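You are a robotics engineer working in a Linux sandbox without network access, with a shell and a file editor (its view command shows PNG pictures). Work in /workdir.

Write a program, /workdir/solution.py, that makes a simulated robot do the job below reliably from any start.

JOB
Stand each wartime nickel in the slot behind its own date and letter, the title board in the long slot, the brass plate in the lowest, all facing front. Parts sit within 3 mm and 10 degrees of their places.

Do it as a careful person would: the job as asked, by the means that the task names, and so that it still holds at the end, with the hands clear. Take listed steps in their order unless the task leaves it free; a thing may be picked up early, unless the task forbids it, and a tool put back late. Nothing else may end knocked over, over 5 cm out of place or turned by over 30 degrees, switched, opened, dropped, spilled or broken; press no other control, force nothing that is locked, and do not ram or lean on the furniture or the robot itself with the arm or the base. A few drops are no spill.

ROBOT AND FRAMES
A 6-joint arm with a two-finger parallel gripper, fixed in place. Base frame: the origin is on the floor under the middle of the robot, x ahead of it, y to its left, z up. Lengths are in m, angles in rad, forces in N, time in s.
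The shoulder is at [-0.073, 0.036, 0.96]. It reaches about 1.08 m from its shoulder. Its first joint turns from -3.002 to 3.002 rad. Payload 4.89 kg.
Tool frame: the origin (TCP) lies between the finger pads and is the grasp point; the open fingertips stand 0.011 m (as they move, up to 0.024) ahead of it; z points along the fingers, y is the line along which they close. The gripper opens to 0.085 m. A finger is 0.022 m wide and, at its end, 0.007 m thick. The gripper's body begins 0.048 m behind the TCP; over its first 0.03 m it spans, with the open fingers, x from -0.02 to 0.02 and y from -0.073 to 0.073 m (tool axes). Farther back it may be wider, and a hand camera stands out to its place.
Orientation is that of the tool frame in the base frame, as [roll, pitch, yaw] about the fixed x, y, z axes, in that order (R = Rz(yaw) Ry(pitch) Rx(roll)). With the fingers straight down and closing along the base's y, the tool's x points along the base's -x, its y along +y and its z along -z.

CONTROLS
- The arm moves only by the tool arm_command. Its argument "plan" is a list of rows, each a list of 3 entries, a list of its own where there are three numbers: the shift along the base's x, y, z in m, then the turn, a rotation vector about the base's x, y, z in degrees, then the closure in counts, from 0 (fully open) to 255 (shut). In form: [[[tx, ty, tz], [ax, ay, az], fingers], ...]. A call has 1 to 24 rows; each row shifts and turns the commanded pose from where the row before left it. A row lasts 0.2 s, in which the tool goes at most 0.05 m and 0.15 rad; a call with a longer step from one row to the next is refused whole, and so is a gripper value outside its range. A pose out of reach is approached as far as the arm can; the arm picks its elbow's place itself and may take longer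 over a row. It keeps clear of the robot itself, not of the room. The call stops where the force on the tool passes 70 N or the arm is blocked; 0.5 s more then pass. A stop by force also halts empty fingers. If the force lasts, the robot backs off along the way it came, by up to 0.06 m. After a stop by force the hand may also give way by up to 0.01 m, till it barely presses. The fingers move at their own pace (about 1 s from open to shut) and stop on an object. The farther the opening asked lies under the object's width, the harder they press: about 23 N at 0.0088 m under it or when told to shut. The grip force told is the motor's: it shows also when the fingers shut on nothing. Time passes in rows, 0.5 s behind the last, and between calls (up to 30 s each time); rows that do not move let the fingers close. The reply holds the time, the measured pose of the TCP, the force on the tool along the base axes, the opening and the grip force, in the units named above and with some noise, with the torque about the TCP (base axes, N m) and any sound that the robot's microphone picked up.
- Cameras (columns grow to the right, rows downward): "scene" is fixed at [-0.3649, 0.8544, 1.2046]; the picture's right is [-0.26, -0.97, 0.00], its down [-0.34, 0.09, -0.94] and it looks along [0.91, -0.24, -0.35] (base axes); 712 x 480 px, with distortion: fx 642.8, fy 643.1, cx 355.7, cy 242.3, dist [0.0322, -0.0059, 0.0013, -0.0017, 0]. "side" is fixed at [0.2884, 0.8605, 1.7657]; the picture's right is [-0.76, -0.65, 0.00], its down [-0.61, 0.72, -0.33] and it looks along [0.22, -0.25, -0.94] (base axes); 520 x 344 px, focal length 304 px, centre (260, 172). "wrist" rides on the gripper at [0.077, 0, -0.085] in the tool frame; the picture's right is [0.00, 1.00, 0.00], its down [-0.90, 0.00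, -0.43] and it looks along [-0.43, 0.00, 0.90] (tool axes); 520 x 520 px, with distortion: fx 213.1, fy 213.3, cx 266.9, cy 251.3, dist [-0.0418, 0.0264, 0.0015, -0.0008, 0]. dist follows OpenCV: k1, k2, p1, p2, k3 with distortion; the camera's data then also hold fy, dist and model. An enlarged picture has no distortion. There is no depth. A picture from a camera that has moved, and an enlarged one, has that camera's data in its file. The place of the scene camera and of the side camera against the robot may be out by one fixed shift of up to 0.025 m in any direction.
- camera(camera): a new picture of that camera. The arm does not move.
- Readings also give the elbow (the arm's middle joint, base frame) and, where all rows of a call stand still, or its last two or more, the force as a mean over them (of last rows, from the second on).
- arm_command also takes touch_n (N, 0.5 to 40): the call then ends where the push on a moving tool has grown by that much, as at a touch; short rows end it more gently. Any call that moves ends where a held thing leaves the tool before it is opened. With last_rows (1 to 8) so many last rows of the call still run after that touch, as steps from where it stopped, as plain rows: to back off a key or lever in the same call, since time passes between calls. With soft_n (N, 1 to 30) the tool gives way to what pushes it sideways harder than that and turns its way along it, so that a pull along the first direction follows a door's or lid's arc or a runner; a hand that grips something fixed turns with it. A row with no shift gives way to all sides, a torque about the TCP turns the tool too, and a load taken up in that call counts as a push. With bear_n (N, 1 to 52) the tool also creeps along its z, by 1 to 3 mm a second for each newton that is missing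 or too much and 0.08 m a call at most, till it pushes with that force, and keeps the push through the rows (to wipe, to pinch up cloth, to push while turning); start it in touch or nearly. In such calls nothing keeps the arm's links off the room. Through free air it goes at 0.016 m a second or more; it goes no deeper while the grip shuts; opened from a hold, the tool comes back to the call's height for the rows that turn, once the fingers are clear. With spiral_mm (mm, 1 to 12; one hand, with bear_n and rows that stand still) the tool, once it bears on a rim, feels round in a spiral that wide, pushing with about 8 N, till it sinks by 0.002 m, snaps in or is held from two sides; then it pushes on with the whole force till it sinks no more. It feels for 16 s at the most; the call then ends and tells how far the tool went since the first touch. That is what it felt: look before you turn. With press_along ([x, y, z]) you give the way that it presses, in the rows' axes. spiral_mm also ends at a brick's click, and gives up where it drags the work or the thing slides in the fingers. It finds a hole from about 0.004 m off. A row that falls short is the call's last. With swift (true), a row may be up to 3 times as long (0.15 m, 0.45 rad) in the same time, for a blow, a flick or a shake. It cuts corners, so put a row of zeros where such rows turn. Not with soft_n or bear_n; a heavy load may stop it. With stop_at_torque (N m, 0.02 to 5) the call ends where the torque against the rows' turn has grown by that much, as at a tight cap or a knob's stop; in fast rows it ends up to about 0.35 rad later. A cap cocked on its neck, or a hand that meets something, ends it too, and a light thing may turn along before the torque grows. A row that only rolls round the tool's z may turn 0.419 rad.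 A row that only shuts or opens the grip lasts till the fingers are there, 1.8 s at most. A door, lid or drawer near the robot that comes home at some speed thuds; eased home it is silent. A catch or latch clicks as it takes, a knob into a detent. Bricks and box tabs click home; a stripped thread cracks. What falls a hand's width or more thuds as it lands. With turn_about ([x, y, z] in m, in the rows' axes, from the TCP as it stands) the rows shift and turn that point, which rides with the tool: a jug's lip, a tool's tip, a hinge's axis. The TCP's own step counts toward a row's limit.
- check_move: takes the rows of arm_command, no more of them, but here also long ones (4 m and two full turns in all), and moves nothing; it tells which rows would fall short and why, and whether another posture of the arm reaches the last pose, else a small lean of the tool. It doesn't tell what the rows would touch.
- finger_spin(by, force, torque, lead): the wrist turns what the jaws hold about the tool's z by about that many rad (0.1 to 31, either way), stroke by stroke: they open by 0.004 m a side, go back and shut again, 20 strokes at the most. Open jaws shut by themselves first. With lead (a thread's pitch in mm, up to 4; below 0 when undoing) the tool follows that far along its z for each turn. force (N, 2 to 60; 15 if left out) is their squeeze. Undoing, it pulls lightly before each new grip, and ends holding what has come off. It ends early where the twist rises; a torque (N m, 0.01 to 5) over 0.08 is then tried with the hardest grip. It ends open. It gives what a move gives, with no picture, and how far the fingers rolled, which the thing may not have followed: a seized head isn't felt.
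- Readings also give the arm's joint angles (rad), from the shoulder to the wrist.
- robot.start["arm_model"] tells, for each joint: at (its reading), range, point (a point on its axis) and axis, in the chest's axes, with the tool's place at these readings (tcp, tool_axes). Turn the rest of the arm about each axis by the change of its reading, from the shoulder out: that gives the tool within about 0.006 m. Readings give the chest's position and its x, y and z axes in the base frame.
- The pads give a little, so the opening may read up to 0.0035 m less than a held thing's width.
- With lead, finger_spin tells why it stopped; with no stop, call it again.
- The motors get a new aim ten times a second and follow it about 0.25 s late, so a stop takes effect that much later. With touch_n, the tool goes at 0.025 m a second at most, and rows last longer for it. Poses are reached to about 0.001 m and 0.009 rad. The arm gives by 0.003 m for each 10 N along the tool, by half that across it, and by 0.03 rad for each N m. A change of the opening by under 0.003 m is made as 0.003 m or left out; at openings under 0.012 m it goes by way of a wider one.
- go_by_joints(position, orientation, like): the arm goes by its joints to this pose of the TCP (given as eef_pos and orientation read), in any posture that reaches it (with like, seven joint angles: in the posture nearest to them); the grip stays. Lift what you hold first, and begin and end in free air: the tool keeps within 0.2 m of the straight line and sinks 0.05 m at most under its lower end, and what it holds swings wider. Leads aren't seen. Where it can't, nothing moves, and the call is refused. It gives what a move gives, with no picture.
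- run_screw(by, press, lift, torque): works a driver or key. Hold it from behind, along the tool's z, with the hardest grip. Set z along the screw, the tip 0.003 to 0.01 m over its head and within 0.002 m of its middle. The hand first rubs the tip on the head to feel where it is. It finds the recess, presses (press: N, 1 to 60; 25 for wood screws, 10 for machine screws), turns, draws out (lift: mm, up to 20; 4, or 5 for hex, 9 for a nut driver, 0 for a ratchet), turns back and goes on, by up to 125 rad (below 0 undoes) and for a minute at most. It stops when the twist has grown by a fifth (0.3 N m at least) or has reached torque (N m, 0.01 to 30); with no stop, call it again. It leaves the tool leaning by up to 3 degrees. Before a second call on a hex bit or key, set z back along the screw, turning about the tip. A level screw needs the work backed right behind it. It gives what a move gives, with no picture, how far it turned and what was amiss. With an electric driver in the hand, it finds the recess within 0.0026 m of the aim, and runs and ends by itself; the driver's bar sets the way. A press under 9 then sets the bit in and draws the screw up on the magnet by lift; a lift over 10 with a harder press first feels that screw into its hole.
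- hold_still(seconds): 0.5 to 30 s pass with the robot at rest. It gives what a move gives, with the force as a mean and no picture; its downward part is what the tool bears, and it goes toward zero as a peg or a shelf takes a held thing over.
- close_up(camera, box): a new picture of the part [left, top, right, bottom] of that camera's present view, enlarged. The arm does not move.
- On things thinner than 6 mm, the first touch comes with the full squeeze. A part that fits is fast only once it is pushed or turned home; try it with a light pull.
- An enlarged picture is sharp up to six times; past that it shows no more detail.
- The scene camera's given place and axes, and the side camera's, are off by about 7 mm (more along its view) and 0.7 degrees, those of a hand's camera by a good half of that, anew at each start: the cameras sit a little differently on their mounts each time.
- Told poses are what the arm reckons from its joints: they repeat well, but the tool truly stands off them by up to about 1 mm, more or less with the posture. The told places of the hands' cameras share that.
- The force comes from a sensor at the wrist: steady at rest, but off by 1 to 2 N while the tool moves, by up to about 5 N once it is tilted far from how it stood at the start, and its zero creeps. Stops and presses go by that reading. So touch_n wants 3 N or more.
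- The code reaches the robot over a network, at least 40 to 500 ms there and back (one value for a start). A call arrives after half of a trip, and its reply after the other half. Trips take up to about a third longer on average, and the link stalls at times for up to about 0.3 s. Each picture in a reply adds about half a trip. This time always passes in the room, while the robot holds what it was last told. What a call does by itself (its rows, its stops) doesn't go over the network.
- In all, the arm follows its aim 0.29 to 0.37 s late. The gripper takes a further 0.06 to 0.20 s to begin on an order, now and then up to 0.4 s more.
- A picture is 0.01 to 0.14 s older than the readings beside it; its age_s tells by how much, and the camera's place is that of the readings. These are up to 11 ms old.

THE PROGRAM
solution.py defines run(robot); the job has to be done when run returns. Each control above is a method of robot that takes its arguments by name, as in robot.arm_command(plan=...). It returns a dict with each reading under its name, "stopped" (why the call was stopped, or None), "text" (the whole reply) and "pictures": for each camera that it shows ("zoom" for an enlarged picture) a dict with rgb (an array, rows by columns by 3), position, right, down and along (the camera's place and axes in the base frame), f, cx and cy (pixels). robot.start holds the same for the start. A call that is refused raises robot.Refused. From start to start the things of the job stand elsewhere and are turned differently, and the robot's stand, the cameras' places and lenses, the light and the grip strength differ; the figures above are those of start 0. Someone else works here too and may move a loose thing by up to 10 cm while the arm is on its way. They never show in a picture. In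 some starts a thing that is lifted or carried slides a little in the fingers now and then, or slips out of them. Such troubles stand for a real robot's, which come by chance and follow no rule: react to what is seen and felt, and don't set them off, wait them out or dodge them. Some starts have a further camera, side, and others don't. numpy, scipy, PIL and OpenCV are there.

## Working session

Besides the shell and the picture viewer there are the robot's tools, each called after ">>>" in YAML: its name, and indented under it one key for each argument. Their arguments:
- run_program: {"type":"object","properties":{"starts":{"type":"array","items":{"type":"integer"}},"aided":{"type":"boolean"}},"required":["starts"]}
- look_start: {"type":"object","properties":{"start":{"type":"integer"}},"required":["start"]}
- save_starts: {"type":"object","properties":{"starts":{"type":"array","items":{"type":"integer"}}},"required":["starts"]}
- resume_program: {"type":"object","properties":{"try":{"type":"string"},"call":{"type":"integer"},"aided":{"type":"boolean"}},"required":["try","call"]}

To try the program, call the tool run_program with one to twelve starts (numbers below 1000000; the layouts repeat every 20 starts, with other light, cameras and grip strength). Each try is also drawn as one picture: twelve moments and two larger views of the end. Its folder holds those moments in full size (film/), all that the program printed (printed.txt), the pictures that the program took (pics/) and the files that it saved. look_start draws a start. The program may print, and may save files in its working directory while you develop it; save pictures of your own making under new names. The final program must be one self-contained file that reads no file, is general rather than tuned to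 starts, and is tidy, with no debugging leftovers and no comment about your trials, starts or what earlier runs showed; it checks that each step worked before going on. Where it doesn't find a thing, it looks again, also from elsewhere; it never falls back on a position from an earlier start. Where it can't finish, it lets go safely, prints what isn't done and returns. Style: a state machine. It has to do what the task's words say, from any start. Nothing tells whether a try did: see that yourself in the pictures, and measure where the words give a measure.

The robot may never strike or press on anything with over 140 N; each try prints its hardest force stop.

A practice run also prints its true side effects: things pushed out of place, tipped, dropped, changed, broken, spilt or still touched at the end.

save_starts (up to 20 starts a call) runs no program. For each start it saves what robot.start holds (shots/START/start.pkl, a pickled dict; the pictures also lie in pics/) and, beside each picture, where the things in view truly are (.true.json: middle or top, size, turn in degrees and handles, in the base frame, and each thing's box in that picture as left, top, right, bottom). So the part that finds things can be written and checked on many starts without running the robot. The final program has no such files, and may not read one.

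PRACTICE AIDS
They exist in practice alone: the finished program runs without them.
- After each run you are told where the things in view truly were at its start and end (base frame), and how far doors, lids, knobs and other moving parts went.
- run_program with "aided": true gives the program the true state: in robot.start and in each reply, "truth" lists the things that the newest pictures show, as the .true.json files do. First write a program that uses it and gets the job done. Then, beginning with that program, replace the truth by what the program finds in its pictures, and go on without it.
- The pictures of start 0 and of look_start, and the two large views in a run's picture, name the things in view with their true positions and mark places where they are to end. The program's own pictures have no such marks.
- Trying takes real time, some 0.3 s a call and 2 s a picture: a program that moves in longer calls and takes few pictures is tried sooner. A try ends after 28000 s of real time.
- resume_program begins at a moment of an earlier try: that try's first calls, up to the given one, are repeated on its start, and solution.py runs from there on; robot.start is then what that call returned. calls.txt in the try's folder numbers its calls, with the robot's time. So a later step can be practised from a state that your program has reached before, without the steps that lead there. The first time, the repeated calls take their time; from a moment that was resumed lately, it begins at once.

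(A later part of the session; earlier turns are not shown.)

>>> run_program:
  starts: [3,10,11,13,14,15]
  aided: true

```text
start 3: the program ran to its end; ended at 898 s after 413 calls; force stops 0; side effects: none; picture: runs/014_start3/film.png
truly, at the start (base frame, m): stepped coin stand middle [0.678, 0.639, 0.796], turned -147.0 degrees; wartime nickel holder middle [0.759, 0.452, 0.793], turned -47.0 degrees; wartime nickel holder middle [0.307, 0.785, 0.793], turned -48.0 degrees; wartime nickel holder middle [0.765, 0.348, 0.793], turned -47.0 degrees; wartime nickel holder middle [0.302, 0.889, 0.793], turned -48.0 degrees; wartime nickel holder middle [0.41, 0.77, 0.793], turned -48.0 degrees; wartime nickel holder middle [0.813, 0.393, 0.793], turned -47.0 degrees; wartime nickel holder middle [0.253, 0.845, 0.793], turned -48.0 degrees; wartime nickel holder middle [0.71, 0.407, 0.793], turned -47.0 degrees; wartime nickel holder middle [0.819, 0.29, 0.793], turned -47.0 degrees; wartime nickel holder middle [0.361, 0.726, 0.793], turned -48.0 degrees; wartime nickel holder middle [0.356, 0.83, 0.793], turned -48.0 degrees; title board middle [0.864, 0.441, 0.81], turned -47.0 degrees; brass plate middle [0.408, 0.876, 0.782], turned -48.0 degrees
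truly, at the end (base frame, m): stepped coin stand middle [0.678, 0.639, 0.796], turned -147.0 degrees; wartime nickel holder middle [0.732, 0.729, 0.808], turned -147.0 degrees; wartime nickel holder middle [0.679, 0.695, 0.807], turned -147.0 degrees; wartime nickel holder middle [0.627, 0.661, 0.807], turned -147.0 degrees; wartime nickel holder middle [0.575, 0.626, 0.806], turned -147.0 degrees; wartime nickel holder middle [0.759, 0.689, 0.828], turned -147.0 degrees; wartime nickel holder middle [0.706, 0.655, 0.827], turned -147.0 degrees; wartime nickel holder middle [0.653, 0.62, 0.827], turned -147.0 degrees; wartime nickel holder middle [0.601, 0.586, 0.826], turned -147.0 degrees; wartime nickel holder middle [0.758, 0.632, 0.848], turned -147.0 degrees; wartime nickel holder middle [0.705, 0.597, 0.847], turned -147.0 degrees; wartime nickel holder middle [0.653, 0.563, 0.847], turned -147.0 degrees; title board middle [0.725, 0.567, 0.856], turned -147.0 degrees; brass plate middle [0.631, 0.713, 0.781], turned -146.0 degrees; first nickel board middle [0.355, 0.829, 0.768], turned -48.0 degrees; nickel middle [0.733, 0.894, 0.763], turned 35.0 degrees
All parts stand in their slots.

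start 10: the program ran to its end; ended at 972 s after 409 calls; force stops 0; side effects: none; picture: runs/014_start10/film.png
truly, at the start (base frame, m): stepped coin stand middle [0.545, 0.618, 0.796], turned 117.0 degrees; wartime nickel holder middle [0.646, 0.391, 0.793], turned -47.0 degrees; wartime nickel holder middle [0.224, 0.748, 0.793], turned -40.0 degrees; wartime nickel holder middle [0.651, 0.287, 0.793], turned -47.0 degrees; wartime nickel holder middle [0.206, 0.85, 0.793], turned -40.0 degrees; wartime nickel holder middle [0.328, 0.747, 0.793], turned -40.0 degrees; wartime nickel holder middle [0.7, 0.332, 0.793], turned -47.0 degrees; wartime nickel holder middle [0.163, 0.8, 0.793], turned -40.0 degrees; wartime nickel holder middle [0.597, 0.346, 0.793], turned -47.0 degrees; wartime nickel holder middle [0.706, 0.228, 0.793], turned -47.0 degrees; wartime nickel holder middle [0.285, 0.697, 0.793], turned -40.0 degrees; wartime nickel holder middle [0.267, 0.799, 0.793], turned -40.0 degrees; title board middle [0.751, 0.379, 0.81], turned -47.0 degrees; brass plate middle [0.312, 0.852, 0.782], turned -40.0 degrees; second nickel board middle [0.701, 0.333, 0.774], turned -47.0 degrees
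truly, at the end (base frame, m): stepped coin stand middle [0.545, 0.618, 0.796], turned 117.0 degrees; wartime nickel holder middle [0.629, 0.555, 0.808], turned 117.0 degrees; wartime nickel holder middle [0.6, 0.611, 0.808], turned 117.0 degrees; wartime nickel holder middle [0.572, 0.667, 0.808], turned 117.0 degrees; wartime nickel holder middle [0.543, 0.723, 0.808], turned 117.0 degrees; wartime nickel holder middle [0.586, 0.533, 0.827], turned 117.0 degrees; wartime nickel holder middle [0.557, 0.589, 0.827], turned 117.0 degrees; wartime nickel holder middle [0.529, 0.645, 0.827], turned 117.0 degrees; wartime nickel holder middle [0.5, 0.701, 0.827], turned 117.0 degrees; wartime nickel holder middle [0.529, 0.539, 0.847], turned 117.0 degrees; wartime nickel holder middle [0.5, 0.595, 0.847], turned 117.0 degrees; wartime nickel holder middle [0.472, 0.651, 0.847], turned 117.0 degrees; title board middle [0.468, 0.579, 0.855], turned 117.0 degrees; brass plate middle [0.624, 0.658, 0.782], turned 117.0 degrees; nickel middle [0.793, 0.691, 0.763], turned -40.0 degrees; nickel middle [0.777, 0.707, 0.763], turned -30.0 degrees
All parts stand in their slots.

start 11: the program ran to its end; ended at 1030 s after 467 calls; force stops 0; side effects: none; picture: runs/014_start11/film.png
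truly, at the start (base frame, m): stepped coin stand middle [0.529, 0.64, 0.796], turned 61.0 degrees; wartime nickel holder middle [0.662, 0.493, 0.793], turned -47.0 degrees; wartime nickel holder middle [0.247, 0.791, 0.793], turned -43.0 degrees; wartime nickel holder middle [0.669, 0.39, 0.793], turned -47.0 degrees; wartime nickel holder middle [0.232, 0.893, 0.793], turned -43.0 degrees; wartime nickel holder middle [0.35, 0.785, 0.793], turned -43.0 degrees; wartime nickel holder middle [0.717, 0.435, 0.793], turned -47.0 degrees; wartime nickel holder middle [0.188, 0.845, 0.793], turned -43.0 degrees; wartime nickel holder middle [0.614, 0.448, 0.793], turned -47.0 degrees; wartime nickel holder middle [0.724, 0.331, 0.793], turned -47.0 degrees; wartime nickel holder middle [0.306, 0.737, 0.793], turned -43.0 degrees; wartime nickel holder middle [0.291, 0.839, 0.793], turned -43.0 degrees; title board middle [0.768, 0.483, 0.81], turned -47.0 degrees; brass plate middle [0.338, 0.891, 0.782], turned -43.0 degrees
truly, at the end (base frame, m): stepped coin stand middle [0.529, 0.64, 0.796], turned 61.0 degrees; wartime nickel holder middle [0.524, 0.536, 0.808], turned 61.0 degrees; wartime nickel holder middle [0.554, 0.591, 0.808], turned 61.0 degrees; wartime nickel holder middle [0.585, 0.646, 0.808], turned 61.0 degrees; wartime nickel holder middle [0.615, 0.701, 0.808], turned 61.0 degrees; wartime nickel holder middle [0.481, 0.559, 0.827], turned 61.0 degrees; wartime nickel holder middle [0.512, 0.614, 0.827], turned 61.0 degrees; wartime nickel holder middle [0.543, 0.669, 0.827], turned 61.0 degrees; wartime nickel holder middle [0.573, 0.724, 0.827], turned 61.0 degrees; wartime nickel holder middle [0.454, 0.61, 0.847], turned 61.0 degrees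; wartime nickel holder middle [0.485, 0.665, 0.847], turned 61.0 degrees; wartime nickel holder middle [0.513, 0.722, 0.847], turned 61.0 degrees; title board middle [0.453, 0.683, 0.855], turned 61.0 degrees; brass plate middle [0.606, 0.598, 0.783], turned 61.0 degrees; second nickel board middle [0.719, 0.436, 0.774], turned -47.0 degrees; nickel middle [0.876, 0.656, 0.763], turned -35.0 degrees
Not done: 1945 S

start 13: the program ran to its end; ended at 880 s after 431 calls; force stops 0; side effects: none; picture: runs/014_start13/film.png
truly, at the start (base frame, m): stepped coin stand middle [0.484, 0.515, 0.796], turned -151.0 degrees; wartime nickel holder middle [0.662, 0.328, 0.793], turned -50.0 degrees; wartime nickel holder middle [0.228, 0.657, 0.793], turned -42.0 degrees; wartime nickel holder middle [0.663, 0.225, 0.793], turned -50.0 degrees; wartime nickel holder middle [0.213, 0.759, 0.793], turned -42.0 degrees; wartime nickel holder middle [0.332, 0.653, 0.793], turned -42.0 degrees; wartime nickel holder middle [0.714, 0.267, 0.793], turned -50.0 degrees; wartime nickel holder middle [0.169, 0.71, 0.793], turned -42.0 degrees; wartime nickel holder middle [0.612, 0.286, 0.793], turned -50.0 degrees; wartime nickel holder middle [0.715, 0.164, 0.793], turned -50.0 degrees; wartime nickel holder middle [0.288, 0.603, 0.793], turned -42.0 degrees; wartime nickel holder middle [0.272, 0.706, 0.793], turned -42.0 degrees; title board middle [0.767, 0.312, 0.81], turned -50.0 degrees; brass plate middle [0.319, 0.758, 0.782], turned -42.0 degrees
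truly, at the end (base frame, m): stepped coin stand middle [0.484, 0.514, 0.796], turned -150.0 degrees; wartime nickel holder middle [0.544, 0.601, 0.808], turned -150.0 degrees; wartime nickel holder middle [0.49, 0.57, 0.808], turned -150.0 degrees; wartime nickel holder middle [0.435, 0.539, 0.808], turned -150.0 degrees; wartime nickel holder middle [0.38, 0.508, 0.808], turned -150.0 degrees; wartime nickel holder middle [0.568, 0.559, 0.827], turned -150.0 degrees; wartime nickel holder middle [0.513, 0.528, 0.827], turned -150.0 degrees; wartime nickel holder middle [0.459, 0.497, 0.827], turned -150.0 degrees; wartime nickel holder middle [0.404, 0.466, 0.827], turned -150.0 degrees; wartime nickel holder middle [0.565, 0.502, 0.847], turned -150.0 degrees; wartime nickel holder middle [0.51, 0.47, 0.847], turned -150.0 degrees; wartime nickel holder middle [0.455, 0.439, 0.847], turned -150.0 degrees; title board middle [0.527, 0.439, 0.855], turned -150.0 degrees; brass plate middle [0.441, 0.591, 0.783], turned -151.0 degrees; first nickel board middle [0.274, 0.707, 0.768], turned -42.0 degrees; nickel middle [0.552, 0.854, 0.763], turned 30.0 degrees
truly, parts that move: scale tare button slides from 0 (shut) to 2 (open) mm: -0 at the start, -0 to -0 on the way, -0 at the end
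All parts stand in their slots.

start 14: the program ran to its end; ended at 1052 s after 483 calls; force stops 0; side effects: none; picture: runs/014_start14/film.png
truly, at the start (base frame, m): stepped coin stand middle [0.553, 0.525, 0.795], turned -126.0 degrees; wartime nickel holder middle [0.698, 0.35, 0.793], turned -45.0 degrees; wartime nickel holder middle [0.293, 0.702, 0.793], turned -46.0 degrees; wartime nickel holder middle [0.708, 0.247, 0.793], turned -45.0 degrees; wartime nickel holder middle [0.284, 0.805, 0.793], turned -46.0 degrees; wartime nickel holder middle [0.396, 0.691, 0.793], turned -46.0 degrees; wartime nickel holder middle [0.754, 0.294, 0.793], turned -45.0 degrees; wartime nickel holder middle [0.237, 0.759, 0.793], turned -46.0 degrees; wartime nickel holder middle [0.651, 0.304, 0.793], turned -45.0 degrees; wartime nickel holder middle [0.765, 0.191, 0.793], turned -45.0 degrees; wartime nickel holder middle [0.349, 0.644, 0.793], turned -46.0 degrees; wartime nickel holder middle [0.34, 0.748, 0.793], turned -46.0 degrees; title board middle [0.804, 0.344, 0.81], turned -45.0 degrees; brass plate middle [0.39, 0.797, 0.782], turned -46.0 degrees; second nickel board middle [0.756, 0.296, 0.774], turned -45.0 degrees
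truly, at the end (base frame, m): stepped coin stand middle [0.553, 0.525, 0.795], turned -126.0 degrees; wartime nickel holder middle [0.571, 0.629, 0.807], turned -126.0 degrees; wartime nickel holder middle [0.535, 0.578, 0.807], turned -126.0 degrees; wartime nickel holder middle [0.498, 0.527, 0.806], turned -126.0 degrees; wartime nickel holder middle [0.461, 0.475, 0.806], turned -126.0 degrees; wartime nickel holder middle [0.61, 0.601, 0.827], turned -125.0 degrees; wartime nickel holder middle [0.573, 0.55, 0.827], turned -126.0 degrees; wartime nickel holder middle [0.536, 0.498, 0.826], turned -126.0 degrees; wartime nickel holder middle [0.5, 0.448, 0.826], turned -126.0 degrees; wartime nickel holder middle [0.63, 0.547, 0.847], turned -126.0 degrees; wartime nickel holder middle [0.594, 0.496, 0.846], turned -126.0 degrees; wartime nickel holder middle [0.557, 0.445, 0.846], turned -126.0 degrees; title board middle [0.623, 0.475, 0.855], turned -125.0 degrees; brass plate middle [0.482, 0.577, 0.78], turned -126.0 degrees; first nickel board middle [0.338, 0.746, 0.768], turned -45.0 degrees; nickel middle [0.64, 0.839, 0.763], turned 25.0 degrees
truly, parts that move: scale tare button slides from 0 (shut) to 2 (open) mm: -0 at the start, -0 to -0 on the way, -0 at the end
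All parts stand in their slots.

start 15: the program ran to its end; ended at 698 s after 357 calls; force stops 0; side effects: none; picture: runs/014_start15/film.png
truly, at the start (base frame, m): stepped coin stand middle [0.55, 0.483, 0.795], turned -46.0 degrees; wartime nickel holder middle [0.734, 0.335, 0.793], turned -43.0 degrees; wartime nickel holder middle [0.302, 0.668, 0.793], turned -58.0 degrees; wartime nickel holder middle [0.747, 0.233, 0.793], turned -43.0 degrees; wartime nickel holder middle [0.314, 0.771, 0.793], turned -58.0 degrees; wartime nickel holder middle [0.4, 0.636, 0.793], turned -58.0 degrees; wartime nickel holder middle [0.792, 0.281, 0.793], turned -43.0 degrees; wartime nickel holder middle [0.259, 0.736, 0.793], turned -58.0 degrees; wartime nickel holder middle [0.689, 0.287, 0.793], turned -43.0 degrees; wartime nickel holder middle [0.805, 0.178, 0.793], turned -43.0 degrees; wartime nickel holder middle [0.344, 0.601, 0.793], turned -58.0 degrees; wartime nickel holder middle [0.357, 0.704, 0.793], turned -58.0 degrees; title board middle [0.84, 0.332, 0.81], turned -43.0 degrees; brass plate middle [0.416, 0.741, 0.782], turned -58.0 degrees
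truly, at the end (base frame, m): stepped coin stand middle [0.55, 0.483, 0.795], turned -46.0 degrees; wartime nickel holder middle [0.451, 0.518, 0.806], turned -45.0 degrees; wartime nickel holder middle [0.495, 0.473, 0.806], turned -46.0 degrees; wartime nickel holder middle [0.539, 0.429, 0.806], turned -46.0 degrees; wartime nickel holder middle [0.583, 0.384, 0.806], turned -45.0 degrees; wartime nickel holder middle [0.486, 0.552, 0.826], turned -45.0 degrees; wartime nickel holder middle [0.53, 0.508, 0.826], turned -45.0 degrees; wartime nickel holder middle [0.574, 0.462, 0.826], turned -45.0 degrees; wartime nickel holder middle [0.617, 0.417, 0.826], turned -45.0 degrees; wartime nickel holder middle [0.542, 0.563, 0.846], turned -45.0 degrees; wartime nickel holder middle [0.586, 0.519, 0.846], turned -46.0 degrees; wartime nickel holder middle [0.63, 0.473, 0.846], turned -45.0 degrees; title board middle [0.612, 0.544, 0.854], turned -46.0 degrees; brass plate middle [0.488, 0.421, 0.78], turned -45.0 degrees; first nickel board middle [0.358, 0.704, 0.768], turned -58.0 degrees; second nickel board middle [0.791, 0.28, 0.774], turned -43.0 degrees
truly, parts that move: coin case lid turns from 0 (shut) to 105 (open) degrees: -0 at the start, -0 to -0 on the way, -0 at the end
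All parts stand in their slots.
```

```bash
cd /workdir && ls runs | tail -20 && cat runs/014_start11/dev.txt | cut -c1-220 | tail -80
```

```text
010_start4
010_start5
010_start7
011_start11
011_start12
011_start16
011_start2
011_start8
011_start9
012_start0
012_start4
012_start5
012_start6
013_start6
014_start10
014_start11
014_start13
014_start14
014_start15
014_start3
[299-302 t669 c0.4] sight_slot 1944 S  err[ 1.4 -0.   0.4] yaw0.1 tilt1/1 [530.3 641.1 761.4] 61.07
    push 12N gap 0.4 at[-0.7 -0.3  0.4] rot[0.2 0.6 0.1] [0.6, 0.2, 12.1] [0.06, 0.05, 0.0]
[302-306 t682 c0.1] insert 1944 S 
    noted 1944 S placed=True seen1 [ 0.6 -0.2 -1.2] [-0.6 -0.1 -0.1] err[ 2.   0.2 -0.4] yaw-0.0 tilt2/1
[308-310 t688 c0.4] verify 1944 S 
[310-312 t692 c0.2] sight_part title board err[0.5 0.3 0.4] yaw-0.0 tilt0/0
[312-324 t714 c0.2] take title board F cost=0.0 z=[ 0.  0. -1.] tilt=1 spare=58 w=0.006
[325-328 t724 c0.4] sight_slot title board  err[ 1.4 -0.5  0.7] yaw0.1 tilt1/1 [530.7 640.8 761.7] 61.07
    push 12N gap 8.1 at[-4.9 -0.   8.1] rot[ 0.6 -0.9  0.1] [-1.3, -1.6, 10.8] [-0.15, 0.13, 0.0]
[328-337 t744 c0.1] insert title board 
[337-339 t748 c0.3] sight_slot title board  err[ 1.5 -0.4  0.7] yaw0.1 tilt1/1 [530.6 641.  761.7] 61.06
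    push 12N gap 8.5 at[-0.   0.6  8.5] rot[-0.2 -0.6 -0.1] [-0.1, -0.5, 11.3] [0.11, -0.04, 0.0]
[339-345 t764 c0.1] insert title board 
    push 19N gap 17.1 at[ 0.9 -7.2 17.1] rot[-0.1  0.2 -0.1] [-0.1, -0.5, 18.3] [-0.03, 0.09, 0.0]
    push 12N gap -0.9 at[-0.3  0.2 -0.9] rot[-0.   0.2  0.1] [0.3, -0.4, 12.6] [0.13, 0.06, 0.0]
[345-356 t784 c0.1] feel_about title board 
    noted title board placed=True seen3 [ 0.4 -0.5 -0.4] [-0.2  0.  -0.1] err[ 1.3 -1.  -1.7] yaw0.0 tilt1/1
[358-360 t790 c0.5] verify title board 
[360-362 t794 c0.2] sight_part brass plate err[0.8 0.4 1.1] yaw0.3 tilt1/0
[362-374 t816 c0.2] take brass plate E cost=0.0 z=[ 0.   0.1 -1. ] tilt=8 spare=23 w=0.0701
[375-377 t823 c0.4] sight_slot brass plate  err[ 1.3 -0.5  0.9] yaw0.1 tilt1/1 [530.6 640.8 762. ] 61.08
    push 12N gap -0.9 at[-1.5  1.2 -0.9] rot[ 0.2 -0.1 -0.1] [-0.5, 0.6, 10.9] [-0.11, 0.14, -0.03]
[377-385 t841 c0.1] insert brass plate 
    noted brass plate placed=True seen2 [-0.1 -0.3  0.6] [ 1.3  0.3 -0.1] err[ 1.1 -1.1  1.2] yaw-0.1 tilt0/1
[387-390 t855 c0.4] verify brass plate 
[390-390 t855 c0.0] choose brass plate brass plate
    noted 1942 P placed=True seen1 [-0.3  0.  -1.9] [-1.   0.4  0.2] err[ 0.4  0.2 -1.7] yaw0.2 tilt2/1
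    noted 1942 S placed=True seen1 [ 0.4 -0.1 -1.3] [-0.7  0.  -0.1] err[ 1.5 -0.3 -0.9] yaw-0.0 tilt2/1
    noted 1943 P placed=True seen1 [ 1.2 -0.1 -1.7] [-0.2 -1.  -0.3] err[ 2.1  0.2 -1.2] yaw-0.2 tilt2/1
    noted 1943 D placed=True seen1 [ 2.1  0.1 -2.2] [-0.3 -1.  -0.3] err[ 3.4 -0.  -1.5] yaw-0.3 tilt2/1
    noted 1943 S placed=True seen1 [ 0.1 -0.1 -0.7] [-0.9  0.1  0.1] err[ 1.5 -0.3 -0.3] yaw0.1 tilt2/1
    noted 1944 P placed=True seen1 [ 0.2 -0.1 -1.1] [-0.7  0.4  0. ] err[ 1.5  0.1 -0.5] yaw0.0 tilt2/1
    noted 1944 D placed=True seen1 [ 1.  -0.1 -1.5] [-0.5 -0.2 -0.1] err[ 2.1  0.7 -0.8] yaw-0.0 tilt1/1
    noted 1944 S placed=False seen1 at[572.  723.3 833.4] up0.08 err[-1.5 -3.5  5.1] yaw0.4 tilt5/8
    noted 1945 P placed=True seen1 [ 0.2 -0.  -0.7] [-0.8  0.3  0.1] err[ 1.5 -0.3 -1. ] yaw0.1 tilt2/1
    noted 1945 D placed=True seen1 [ 0.5 -0.  -0.8] [-0.4  0.2  0.1] err[ 1.6  0.2 -1. ] yaw0.1 tilt1/1
    noted 1945 S placed=False seen1 at[515.1 720.1 850.7] up0.09 err[-0.7 -3.   3.5] yaw0.5 tilt5/8
    noted title board placed=True seen2 [ 0.4 -0.2 -0.5] [ 0.  -0.  -0.1] err[ 1.3 -0.7 -1.7] yaw-0.1 tilt1/1
    noted brass plate placed=True seen2 [-0.1 -0.4  0.4] [ 0.  -0.3 -0.5] err[ 1.4 -1.1  0.6] yaw-0.4 tilt1/1
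[390-395 t866 c1.8] inspect brass plate leads [-0.5  0. ]
[395-395 t866 c0.0] sight_part 1944 S err[-1.5 -3.7  5. ] yaw0.4 tilt5/8
    noted 1944 S placed=False seen1 at[572.6 725.4 830.1] up0.16 err[ 0.6 -2.9  1.7] yaw0.8 tilt9/8
[395-397 t873 c0.5] verify 1944 S 
[397-397 t873 c0.0] sight_part 1944 S err[ 0.6 -2.9  1.7] yaw0.8 tilt9/8
[397-409 t898 c0.2] take 1944 S F cost=0.3 z=[ 0.  0. -1.] tilt=9 spare=21 w=0.0067
[410-412 t904 c0.4] sight_slot 1944 S  err[ 1.5 -0.3  0.4] yaw0.1 tilt1/1 [530.6 641.  761.4] 61.06
    push 12N gap 1.7 at[-0.7  0.1  1.8] rot[0.1 0.7 0.2] [0.1, -0.5, 12.3] [0.12, 0.03, 0.0]
[412-420 t922 c0.1] insert 1944 S 
    noted 1944 S placed=True seen1 [ 0.2 -0.2 -1.1] [-0.7 -0.1 -0. ] err[ 1.5  0.3 -0.3] yaw0.0 tilt2/1
[422-424 t929 c0.3] verify 1944 S 
[424-424 t929 c6.8] choose 1945 S 1945 S
    outline 0.50 [513.7 722.4 846.6]
    noted 1945 S placed=False seen1 at[514.1 722.4 846.6] up0.16 err[ 0.9 -0.7 -0.5] yaw-0.1 tilt9/8
[424-432 t950 c3.4] search 1945 S 
[432-432 t950 c5.3] choose 1945 S 1945 S
    noted 1945 S placed=False seen2 at[514.7 721.5 847.4] up0.18 err[ 0.4 -1.8  0.1] yaw0.1 tilt10/8
[432-440 t970 c1.8] search 1945 S 
[440-440 t970 c5.9] choose 1945 S 1945 S
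    outline 0.43 [512.  724.8 838.2]
    noted 1945 S placed=False seen1 at[513.  723.9 844.9] up0.12 err[ 1.6  1.2 -2. ] yaw-0.3 tilt7/8
[440-448 t991 c3.4] search 1945 S 
[448-448 t991 c6.2] choose 1945 S 1945 S
    noted 1945 S placed=False seen2 at[514.9 721.6 848. ] up0.18 err[ 0.6 -2.   0.6] yaw0.0 tilt10/8
[448-456 t1012 c2.0] search 1945 S 
[456-456 t1012 c0.0] choose 1945 S 1945 S
    noted 1942 P placed=True seen1 [-0.5  0.  -1.7] [-0.8  0.4  0.1] err[ 0.1 -0.2 -1.2] yaw0.1 tilt2/1
    noted 1942 S placed=True seen1 [ 0.1 -0.  -1.5] [-0.8  0.3 -0.1] err[ 1.1 -0.7 -0.8] yaw-0.0 tilt2/1
    noted 1943 P placed=True seen1 [ 0.8 -0.1 -1.8] [-0.3 -0.5 -0.2] err[ 1.6 -0.2 -0.8] yaw-0.2 tilt1/1
    noted 1943 D placed=True seen1 [ 0.4 -0.2 -1.1] [-0.6  0.1 -0. ] err[ 1.5 -0.8 -0.1] yaw-0.0 tilt1/1
    noted 1943 S placed=True seen1 [ 0.1 -0.  -0.1] [-0.6  0.2  0.1] err[ 1.3 -0.8  0.3] yaw0.1 tilt1/1
    noted 1944 P placed=True seen1 [ 0.2 -0.1 -0.7] [-0.7  0.1 -0.1] err[ 1.2 -0.4  0. ] yaw-0.0 tilt2/1
    noted 1944 D placed=True seen1 [ 0.8 -0.1 -1.1] [-0.5 -0.2 -0.1] err[ 1.7  0.1 -0.1] yaw-0.1 tilt1/1
    noted 1944 S placed=True seen1 [-0.1 -0.2 -1.1] [-0.6 -0.   0.1] err[ 1.1 -0.  -0. ] yaw0.1 tilt1/1
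    noted 1945 P placed=True seen1 [ 0.1 -0.  -0.5] [-0.7  0.2  0. ] err[ 1.1 -0.4 -0.8] yaw0.1 tilt2/1
    noted 1945 D placed=True seen1 [ 0.6 -0.1 -0.6] [-0.4 -0.2 -0. ] err[ 1.4  0.  -0.6] yaw-0.0 tilt1/1
    noted title board placed=True seen3 [ 0.4 -0.4 -0.3] [-0.2  0.   0. ] err[ 1.  -1.1 -1.1] yaw0.1 tilt1/1
    noted brass plate placed=True seen2 [-0.1 -0.3  0.5] [ 0.9  0.4 -0.1] err[ 1.1 -1.2  1. ] yaw0.0 tilt0/1
[456-466 t1028 c2.7] inspect brass plate leads [-0.5  0. ]
[466-466 t1028 c0.0] choose brass plate brass plate
[466-467 t1030 c0.0] finish brass plate 
```

```bash
cd /workdir && wc -l src/*.py && cat src/f_job.py
```

```text
  218 src/a_model.py
  252 src/b_vision.py
  208 src/b_vision2.py
  249 src/c_arm.py
  130 src/d_plan.py
  209 src/e_room.py
  484 src/f_job.py
   69 src/zz_dev.py
 1819 total

# ---------------------------------------------------------------- the job

MOST_STATES = 900
MOST_ATTEMPTS = 16
MOST_SEARCHES = 3
TOUCH = 5
STAND_OUTLINE = corners([0.26, 0.14, 0.04]) + [0, -0.012, 0.05]
AROUND = np.array([[-0.14, 0, 0.21], [-0.04, 0.11, 0.23], [0.06, 0, 0.23], [-0.04, -0.11, 0.23]])
# Shifts in mm along and across a slot at which to feel for it.
FEELS_BY_FACES = [(0, 0), (2.5, 0), (-2.5, 0), (5, 0), (-5, 0), (0, 1.8), (0, -1.8), (7.5, 0),
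                  (-7.5, 0)]
FEELS_BY_EDGES = [(0, 0), (0, 2), (0, -2), (2, 0), (-2, 0), (0, 4), (0, -4), (0, 6)]


class Job:
    """The state machine. Each state is a method that returns the next one, or None at the end."""

    def __init__(self, robot):
        self.robot = robot
        self.arm = Arm(robot)
        self.eye = Eye(self.arm)
        self.room = Room(self.arm.base[2] - 0.2)
        self.planners = {kind: Planner(self.arm, kind) for kind in (HOLDER, TITLE, PLATE)}
        self.chance = np.random.default_rng(0)
        self.part = None        # the part being dealt with
        self.fresh = None       # the part that has just been sighted
        self.grasp = None
        self.in_hand = None     # the held part's frame in the tool's
        self.source = None      # the tool's pose on taking it
        self.target = None      # the frame at which it is to be set down
        self.leads = [(0, 0)]   # how far the slots have led the tool aside, in the stand's axes
        self.misses = 0
        self.scans = 0
        self.inspected = False

    def run(self):
        state = self.find_stand
        for _ in range(MOST_STATES):
            state = self.step(state)
            if state is None:
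                return
        if self.in_hand is not None:
            self.step(self.put_back)
        self.finish()

    def step(self, state):
        try:
            return state()
        except Slipped:
            return self.lose
        except self.robot.Refused:
            return self.regain

    # ------------------------------------------------------------ moving and looking

    def headroom(self, tools):
        """How far the tool must rise for the arm and its load to clear all that stands."""
        boxes = self.room.fixtures() + self.room.others()
        top = max(self.room.table + 0.1, *(carry(f, corners(size))[:, 2].max() for f, size in boxes))
        points = hand_points(0.05)
        if self.in_hand is not None:
            points = np.vstack([points, carry(self.in_hand, corners(self.part.kind.size))])
        lowest = min(carry(tools, points)[..., 2].min(),
                     self.arm.links(tools)[..., 2].min() - LINK_RADIUS)
        return max(top + 18 * MM - lowest, 0)

    def aloft(self, tool):
        return shifted(tool, UP * self.headroom(tool))

    def cross_to(self, goal, rest=2):
        """Goes up and across until the tool is over the goal, clear of all that stands."""
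        start, over = self.aloft(self.arm.aim), self.aloft(goal)
        extra = UP * self.headroom(np.array(self.arm.path(start, over, 0.05)))
        route = [shifted(start, extra)] * 2 if distance(start, self.arm.aim) > 3 * MM else []
        return self.arm.move(*route, shifted(over, extra), over, rest=rest)

    def come_down_on(self, goal):
        """Goes over the goal and down to it, feeling its way. Tells whether it got there."""
        return (self.cross_to(goal, rest=1)
                and self.arm.move(self.aloft(goal), goal, step=0.012, touch=TOUCH))

    def view_from(self, place, points, like=None):
        self.cross_to(self.eye.vantage(place, points, self.arm.aim if like is None else like))
        return self.eye.look(points)

    def view_of_face(self, frame, kind, also=(), side=0.0):
        """A view of a part that stands at the frame, and of some more points."""
        outline = np.vstack([carry(frame, corners(kind.size + [0.03, 0.02, 0.01])), *also])
        offset = (turn(UP * side) @ frame)[:3, 1] * -0.115 + UP * 0.185
        return self.view_from(frame[:3, 3] + offset * (1.35 if kind is TITLE else 1), outline)

    def scan_views(self):
        """Wide views of the table, first of where the stand was or the fixed camera looks."""
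        scene, stand = self.robot.start["pictures"]["scene"], self.room.stand
        aim = scene["position"] + scene["along"] * 1.15 if stand is None else stand[:3, 3]
        for side in np.array([0, 30, -30, 60, -60, 90, -90]) + self.chance.normal(0, 4, 7):
            angle = np.clip(bearing(aim - self.arm.base) + side * DEG, -2.6, 2.6)
            spot = self.arm.base * [1, 1, 0] + heading(angle) * 0.74 + UP * self.room.table
            area = carry(upright(spot, angle), corners([0.42, 0.5, 0]))
            yield self.view_from(spot - 0.1 * heading(angle) + 0.42 * UP, area,
                                 tool_pose(spot, angle + math.pi))

    def resight_stand(self, toward=(0, 0, 0), like=None):
        """Looks at the stand from its front, or else for it. Gives the view, or None."""
        for retry in range(3):
            stand = self.room.stand
            place = np.array(toward) * [0.5, 0.2, 0] + [0, -0.04, 0.3 + 0.03 * retry]
            view = self.view_from(carry(stand, place), carry(stand, STAND_OUTLINE), like)
            if self.room.note_stand(view, True):
                if distance(stand, self.room.stand) < 15 * MM:
                    return view
            elif not any(self.room.note_stand(wide, True) for wide in self.scan_views()):
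                break
            like = None
        return None

    # ------------------------------------------------------------ finding things

    def find_stand(self):
        self.scans += 1
        for view in self.scan_views() if self.scans <= MOST_SEARCHES else []:
            for rise in (0, 0.035, -0.035):
                found = self.room.spot_stand(view, self.room.table + rise, LOOSE)
                if found:
                    self.room.stand = found[0]
                    return self.calibrate
        return self.find_stand if self.scans < MOST_SEARCHES else self.finish

    def calibrate(self):
        """Fits the camera's mount and the stand's frame to views from several sides."""
        room, groups = self.room, []
        stances = ((0, -28), (-80, 0), (-140, 10), (0, 12), (80, -20), (140, 0))
        for yaw, tilt in stances * 2:
            middle = carry(room.stand, LABELS.mean(axis=0))
            tool = tool_pose(middle, bearing(self.arm.base - middle) + yaw * DEG)
            tool = tool @ turn([0, tilt * DEG, 0]) @ pose(-CAMERA[:3, 3] + [0.035, 0, -0.25])
            self.cross_to(self.arm.drawn_in(tool, 10 * MM))
            view = self.eye.look(carry(room.stand, STAND_OUTLINE))
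            found = (track([view], room.stand, room.labels, LOOSE, 10 * MM, 8)
                     or room.spot_stand(view, room.stand[2, 3], LOOSE))
            if found:
                groups.append(found[1])
                if self.fit_mount(sum(groups, []), found[0]) > 0.9:
                    groups = groups[-1:]
                    self.fit_mount(groups[0], found[0])
            if len(groups) == len(stances):
                break
        if len(groups) < 3:
            return self.find_stand
        views = [group[0].view for group in groups]
        scores = sum(np.array([date_scores(view, room.stand @ label.place, label.size[0], "dark")
                               for label in room.labels]) for view in views)
        dates = [DATES[k] for k in linear_sum_assignment(-scores)[1]]
        room.labels = [label_print(k, date) for k, date in enumerate(dates)]
        for label, date in zip(LABELS, dates):
            room.named[date].mouth = label + LABEL_TO_SLOT
        self.fit_mount(sight_all(views, room.stand, room.labels, 2 * MM), room.stand)
        room.table = room.stand[2, 3]
        return self.survey

    def fit_mount(self, sightings, prior):
        """Sets the mount and the stand's frame; gives the worst view's error in pixels."""
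        views = {s.view for s in sightings}
        spread = np.r_[[5 * MM] * 3, [0.6 * DEG] * 3, LOOSE]

        def misfit(change):
            for view in views:
                view.set_mount(change[:6] * spread[:6])
            frame = nudged(prior, change[6:] * spread[6:])
            return np.concatenate([s.misfit(frame) / 0.3 for s in sightings] + [change])
        change = least_squares(misfit, np.zeros(12), loss="soft_l1", f_scale=2.0).x
        misfit(change)
        self.eye.mount = change[:6] * spread[:6]
        self.room.stand = nudged(prior, change[6:] * spread[6:])
        return max(np.median([np.abs(s.misfit(self.room.stand)).mean()
                              for s in sightings if s.view is view]) for view in views)

    def survey_spots(self):
        """Frames to look at from the front: beside the stand, and around the parts found there."""
        room, seen = self.room, []
        middle = bearing(room.stand[:3, 3] - self.arm.base)
        for radius, side in ((0.77, 25), (0.84, 38), (0.66, 32), (0.84, 14), (0.74, 55)):
            for angle in middle + (np.array([side, -side]) + self.chance.normal(0, 1.5, 2)) * DEG:
                spot = self.arm.base * [1, 1, 0] + heading(angle) * radius + UP * (room.table + 0.04)
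                yield upright(spot, angle - math.pi / 2)
            for _ in range(2):
                found = [part.pose for part in room.parts if part.pose is not None and not part.moved]
                if found:
                    seen.append(max(found, key=lambda frame: min(
                        [1 / (1 + distance(frame, room.stand))] + [distance(frame, s) for s in seen])))
                    yield seen[-1]

    def survey(self):
        """Looks over the trays until each part that has not been handled yet is found."""
        def missing():
            return [part for part in self.room.parts if part.pose is None and not part.moved]
        for spot in self.survey_spots():
            if not missing():
                break
            outward = self.arm.outward(spot[:3, 3])
            like = tool_pose(spot[:3, 3], bearing(-outward), np.cross(outward, UP) * 0.5)
            area = carry(spot, corners([0.32, 0.27, 0]))
            self.room.note_standing(self.view_from(carry(spot, [0, -0.23, 0.26]), area, like))
        for part in missing():
            part.searches += 1
        return self.choose

    def search(self):
        """Looks for a part around where it was last, from several sides."""
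        part, room = self.part, self.room
        part.mislay()
        part.searches += 1
        last = part.last[:3, 3]
        spots = [last, part.rest[:3, 3]] + [last + 0.14 * heading(k * math.tau / 6) for k in range(6)]
        done = []
        for spot in spots:
            spot = np.array([*spot[:2], room.table + 0.025])
            if all(np.linalg.norm(spot - other) > 0.06 for other in done):
                done.append(spot)
                found = self.locate(part, spot)
                if found and np.linalg.norm((found[0][:3, 3] - spot)[:2]) > 0.07:
                    found = self.locate(part, np.array([*found[0][:2, 3], spot[2]]))
                if found:
                    self.fresh = room.note_part(part, *found)
                    break
        return self.choose

    def locate(self, part, spot):
        """The part's frame near that spot and the views that show its lettering; or None."""
        axes = upright(spot, bearing(spot - self.arm.base))
        area = carry(axes, corners([0.2, 0.2, 0.04]) * (1.35 if part.kind is TITLE else 1))
        places = carry(axes, AROUND + self.chance.normal(0, 8 * MM, AROUND.shape))
        views = [self.view_from(place, area) for place in places]
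        found = self.room.by_lettering(views, part) or self.room.by_outline(views, part, spot)
        if found and not found[1] and abs(found[0][2, 1]) < 0.5:
            return orient(views + [self.view_of_face(found[0], part.kind)], part, found[0])
        return found

    # ------------------------------------------------------------ choosing

    def plan(self, part, last=False):
        """The next move for a part as (cost, grasp, target), now or once all others are placed."""
        room, planner = self.room, self.planners[part.kind]
        others = room.others(part, seated=last)
        obstacles = room.fixtures() + others
        if self.in_hand is not None:
            take = np.where([grasp is self.grasp for grasp in planner.grasps], 0, np.inf)
        else:
            take = planner.stance(part.pose, obstacles, True,
                                  [grasp not in part.barred for grasp in planner.grasps])
        targets = [room.seat_of(part)]
        cost, grasp, first = planner.first_move(take, targets, obstacles)
        if cost > REGRASP_COST + 7:
            targets += room.stopovers(part, others, self.arm.base)
            cost, grasp, first = planner.first_move(take, targets, obstacles)
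        return cost, grasp, targets[first]

    def urgency(self, part, cost):
        """How much harder the part would be to place later on. Front rows go first."""
        if part.berth is not None:
            return math.inf
        return min(self.plan(part, last=True)[0], 50) - cost - 10 * part.mouth[1]

    def choose(self):
        room = self.room
        todo = [part for part in room.parts if not part.placed
                and part.attempts < MOST_ATTEMPTS and part.searches < MOST_SEARCHES]
        if not todo:
            return self.finish if self.inspected else self.inspect
        for self.part in todo:
            if self.part.pose is None:
                return self.survey if self.part.last is None else self.search
        free = [part for part in todo if not room.covered(part, room.seat_of(part), room.others(part))]
        clear = [part for part in free if not room.covered(part, part.pose, room.others(part))]
        for group, kind in itertools.product((clear, free), (HOLDER, TITLE, PLATE)):
            costs = {part: self.plan(part)[0] for part in group if part.kind is kind}
            ready = [part for part, cost in costs.items() if cost < math.inf]
            if ready:
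                self.part = max(ready, key=lambda part: len(ready) > 1 and self.urgency(part, costs[part]))
                return self.sight_part
        self.part = min(todo, key=lambda part: part.attempts)
        self.part.attempts += 4
        self.part.barred.clear()
        return self.search

    # ------------------------------------------------------------ one part

    def sight_part(self):
        part, room = self.part, self.room
        if part is self.fresh:
            return self.take
        if part.moved:
            return self.search if part.berth is None else self.verify
        for side in (0, 30 * DEG):
            if room.note_resting(self.view_of_face(part.rest, part.kind, side=side), part):
                return self.take
        part.attempts += 1
        for other in room.parts:
            if not other.moved:
                other.mislay()
        return self.survey

    def take(self):
        part, arm = self.part, self.arm
        part.attempts += 1
        self.fresh, self.inspected, self.misses = None, False, 0
        cost, grasp, _ = self.plan(part)
        if cost == math.inf:
            return self.choose
        frame = self.planners[part.kind].leant(part.pose, grasp)
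        goal = frame @ grasp.tool
        before = goal @ pose([0, 0, -part.kind.overlap - 8 * MM])
        tip = [0, 0, fingertip(grasp.width)]
        arm.set_opening(grasp.wide)
        if not self.come_down_on(before):
            part.barred.append(grasp)
            return self.sight_part
        arm.settle(before, tip)
        if arm.move(shifted(arm.aim, (goal - before)[:3, 3]), step=4 * MM, rest=1, touch=TOUCH):
            arm.settle(goal, tip)
        if distance(arm.tool, goal) > 2.5 * MM or not arm.grip(grasp.width):
            part.barred.append(grasp)
            arm.open(grasp.wide)
            arm.move(before, step=0.01)
            return self.sight_part
        self.grasp, self.source, self.in_hand = grasp, arm.tool, inverse(grasp.tool)
        self.in_hand[[0, 2], 3] = (inverse(arm.tool) @ frame)[[0, 2], 3]
        part.mislay()
        part.moved = True
        return self.lift

    def lift(self):
        self.arm.move(shifted(self.arm.aim, UP * (self.part.kind.rest_height + 5 * MM)),
                      step=6 * MM, rest=0)
        return self.sight_slot

    def sight_slot(self):
        """Sights the stand with the part in hand, and settles on the slot to put it in."""
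        cost, _, self.target = self.plan(self.part)
        if cost < math.inf and self.room.in_stand(self.target):
            stand = self.room.stand
            if not self.resight_stand(carry(inverse(stand), self.target[:3, 3]), self.goal()):
                return self.put_back
            self.target = self.room.stand @ inverse(stand) @ self.target
            if distance(stand, self.room.stand) > 3 * MM:
                cost, _, self.target = self.plan(self.part)
        if cost == math.inf:
            return self.put_back
        return self.insert if self.room.in_stand(self.target) else self.lay_down

    def goal(self, along=0, across=0):
        """The tool's pose with the part at its target, shifted along and across the slot."""
        frame = self.planners[self.part.kind].leant(self.target, self.grasp)
        shift = np.median(self.leads, axis=0) + [along * MM, across * MM]
        return shifted(frame @ inverse(self.in_hand), self.room.stand[:3, :2] @ shift)

    def push(self, goal, force, soft=True):
        """Lowers the part on the goal and presses. Gives by how much it stays too high."""
        arm, depth = self.arm, self.part.kind.slot_depth
        foot = carry(inverse(goal), carry(goal, self.in_hand[:3, 3])
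                     - UP * (np.abs(self.target[2, :3]) @ self.part.kind.size) / 2)
        arm.settle(shifted(goal, UP * (arm.aim - goal)[2, 3]), foot)
        arm.move(shifted(arm.aim, UP * ((goal - arm.aim)[2, 3] + depth + 3 * MM)),
                 step=3 * MM, rest=0, touch=TOUCH)
        arm.press(force, soft)
        return (arm.tool - goal)[2, 3]

    def draw_out(self, goal, height):
        """Lifts the part until it is that high over the goal, and goes there."""
        over = shifted(goal, UP * height)
        risen = shifted(self.arm.aim, UP * (over - self.arm.aim)[2, 3])
        self.arm.move(risen, risen, over, step=6 * MM)

    def insert(self):
        """A part that has slid down in the fingers is in the slot although the tool stays high."""
        depth, goal = self.part.kind.slot_depth, self.goal()
        arrived = self.come_down_on(shifted(goal, UP * (depth + HOVER)))
        gap = self.push(goal, self.grasp.force) if arrived else (self.arm.tool - goal)[2, 3]
        if abs(gap) < 1.5 * MM:
            led = (self.arm.tool - goal)[:3, 3] @ self.room.stand[:3, :2]
            self.leads.append(np.median(self.leads, axis=0) + led)
        if -4 * MM < gap < (6 if self.part.kind is HOLDER else 3) * MM:
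            return self.release
        self.misses += 1
        self.draw_out(goal, max(gap, 0) + depth + 8 * MM)
        if self.misses == 1:
            return self.sight_slot
        return self.feel_about if 0 < gap < depth + 2 * HOVER else self.put_back

    def feel_about(self):
        """Sets a part straight on the wood before the slot, then finds the slot by touch."""
        depth, force = self.part.kind.slot_depth, self.grasp.force
        self.draw_out(self.goal(0, -7), (self.arm.aim - self.goal())[2, 3])
        rim = self.push(self.goal(0, -7), 1.6 * force, soft=False)
        for feel in FEELS_BY_FACES if self.grasp.by_faces else FEELS_BY_EDGES:
            self.draw_out(self.goal(*feel), rim + 8 * MM)
            if rim - self.push(self.goal(*feel), force) > 0.68 * depth:
                return self.release
        self.draw_out(self.goal(), rim + 8 * MM)
        return self.put_back

    def let_go(self):
        arm = self.arm
        arm.set_opening(self.grasp.narrow)
        arm.move(arm.tool, rest=3)
        self.in_hand = None
        arm.move(arm.aim @ pose([0, 0, -self.part.kind.overlap - 8 * MM]), step=0.012, rest=0)

    def release(self):
        self.part.pose, self.part.berth = self.target, inverse(self.room.stand) @ self.target
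        self.part.barred.clear()
        self.let_go()
        return self.verify

    def set_down(self, goal, height):
        if self.come_down_on(shifted(goal, UP * height)):
            self.arm.press(4)
        self.part.last = self.arm.tool @ self.in_hand
        self.let_go()
        return self.search

    def lay_down(self):
        """Leaves the held part on a tray, to be taken anew."""
        self.part.barred.clear()
        return self.set_down(self.goal(), 4 * MM)

    def put_back(self):
        """Sets the held part down where it was taken from."""
        self.part.barred.append(self.grasp)
        self.part.attempts += 2
        return self.set_down(self.source, self.part.kind.rest_height + HOVER)

    def verify(self):
        """Checks that the part stands down in the slot, and which way round."""
        part, room, views = self.part, self.room, []
        for side in (0, 60 * DEG, -60 * DEG):
            labels = carry(room.stand, LABELS)
            nearest = labels[np.argsort(np.linalg.norm(labels - part.pose[:3, 3], axis=1))[:4]]
            also = (nearest[:, None] + corners([0.05, 0.05, 0])).reshape(-1, 3)
            views.append(self.view_of_face(part.pose, part.kind, also, side))
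            stand_seen = room.note_stand(views[-1], False)
            if room.note_slotted(views, part):
                self.fresh = part
                return self.choose
            if not stand_seen:
                self.resight_stand()
        part.mislay()
        return self.choose

    # ------------------------------------------------------------ troubles and the end

    def lose(self):
        """The part has slipped out: it is to be looked for under the hand."""
        self.part.mislay()
        self.part.read = False
        self.part.last, self.in_hand = self.arm.tool @ self.in_hand, None
        return self.choose

    def regain(self):
        """After a refused call: takes new readings and goes on from where the arm is."""
        self.arm.read(self.robot.hold_still(seconds=0.5))
        self.arm.aim = self.arm.tool
        if self.in_hand is not None:
            return self.put_back
        return self.choose if self.room.parts[0].mouth is not None else self.find_stand

    def inspect(self):
        """Checks once more that all the placed parts still stand as they should."""
        self.inspected = True
        view = self.resight_stand([0, -0.5, 0])
        for self.part in [part for part in self.room.parts if part.placed]:
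            if not (view and self.room.note_slotted([view], self.part)):
                self.verify()
        return self.choose

    def finish(self):
        self.arm.move(shifted(self.aloft(self.arm.aim), UP * 0.03))
        missing = [part.name for part in self.room.parts if not part.placed]
        print("Not done: " + ", ".join(missing) if missing else "All parts stand in their slots.")


def run(robot):
    Job(robot).run()
```

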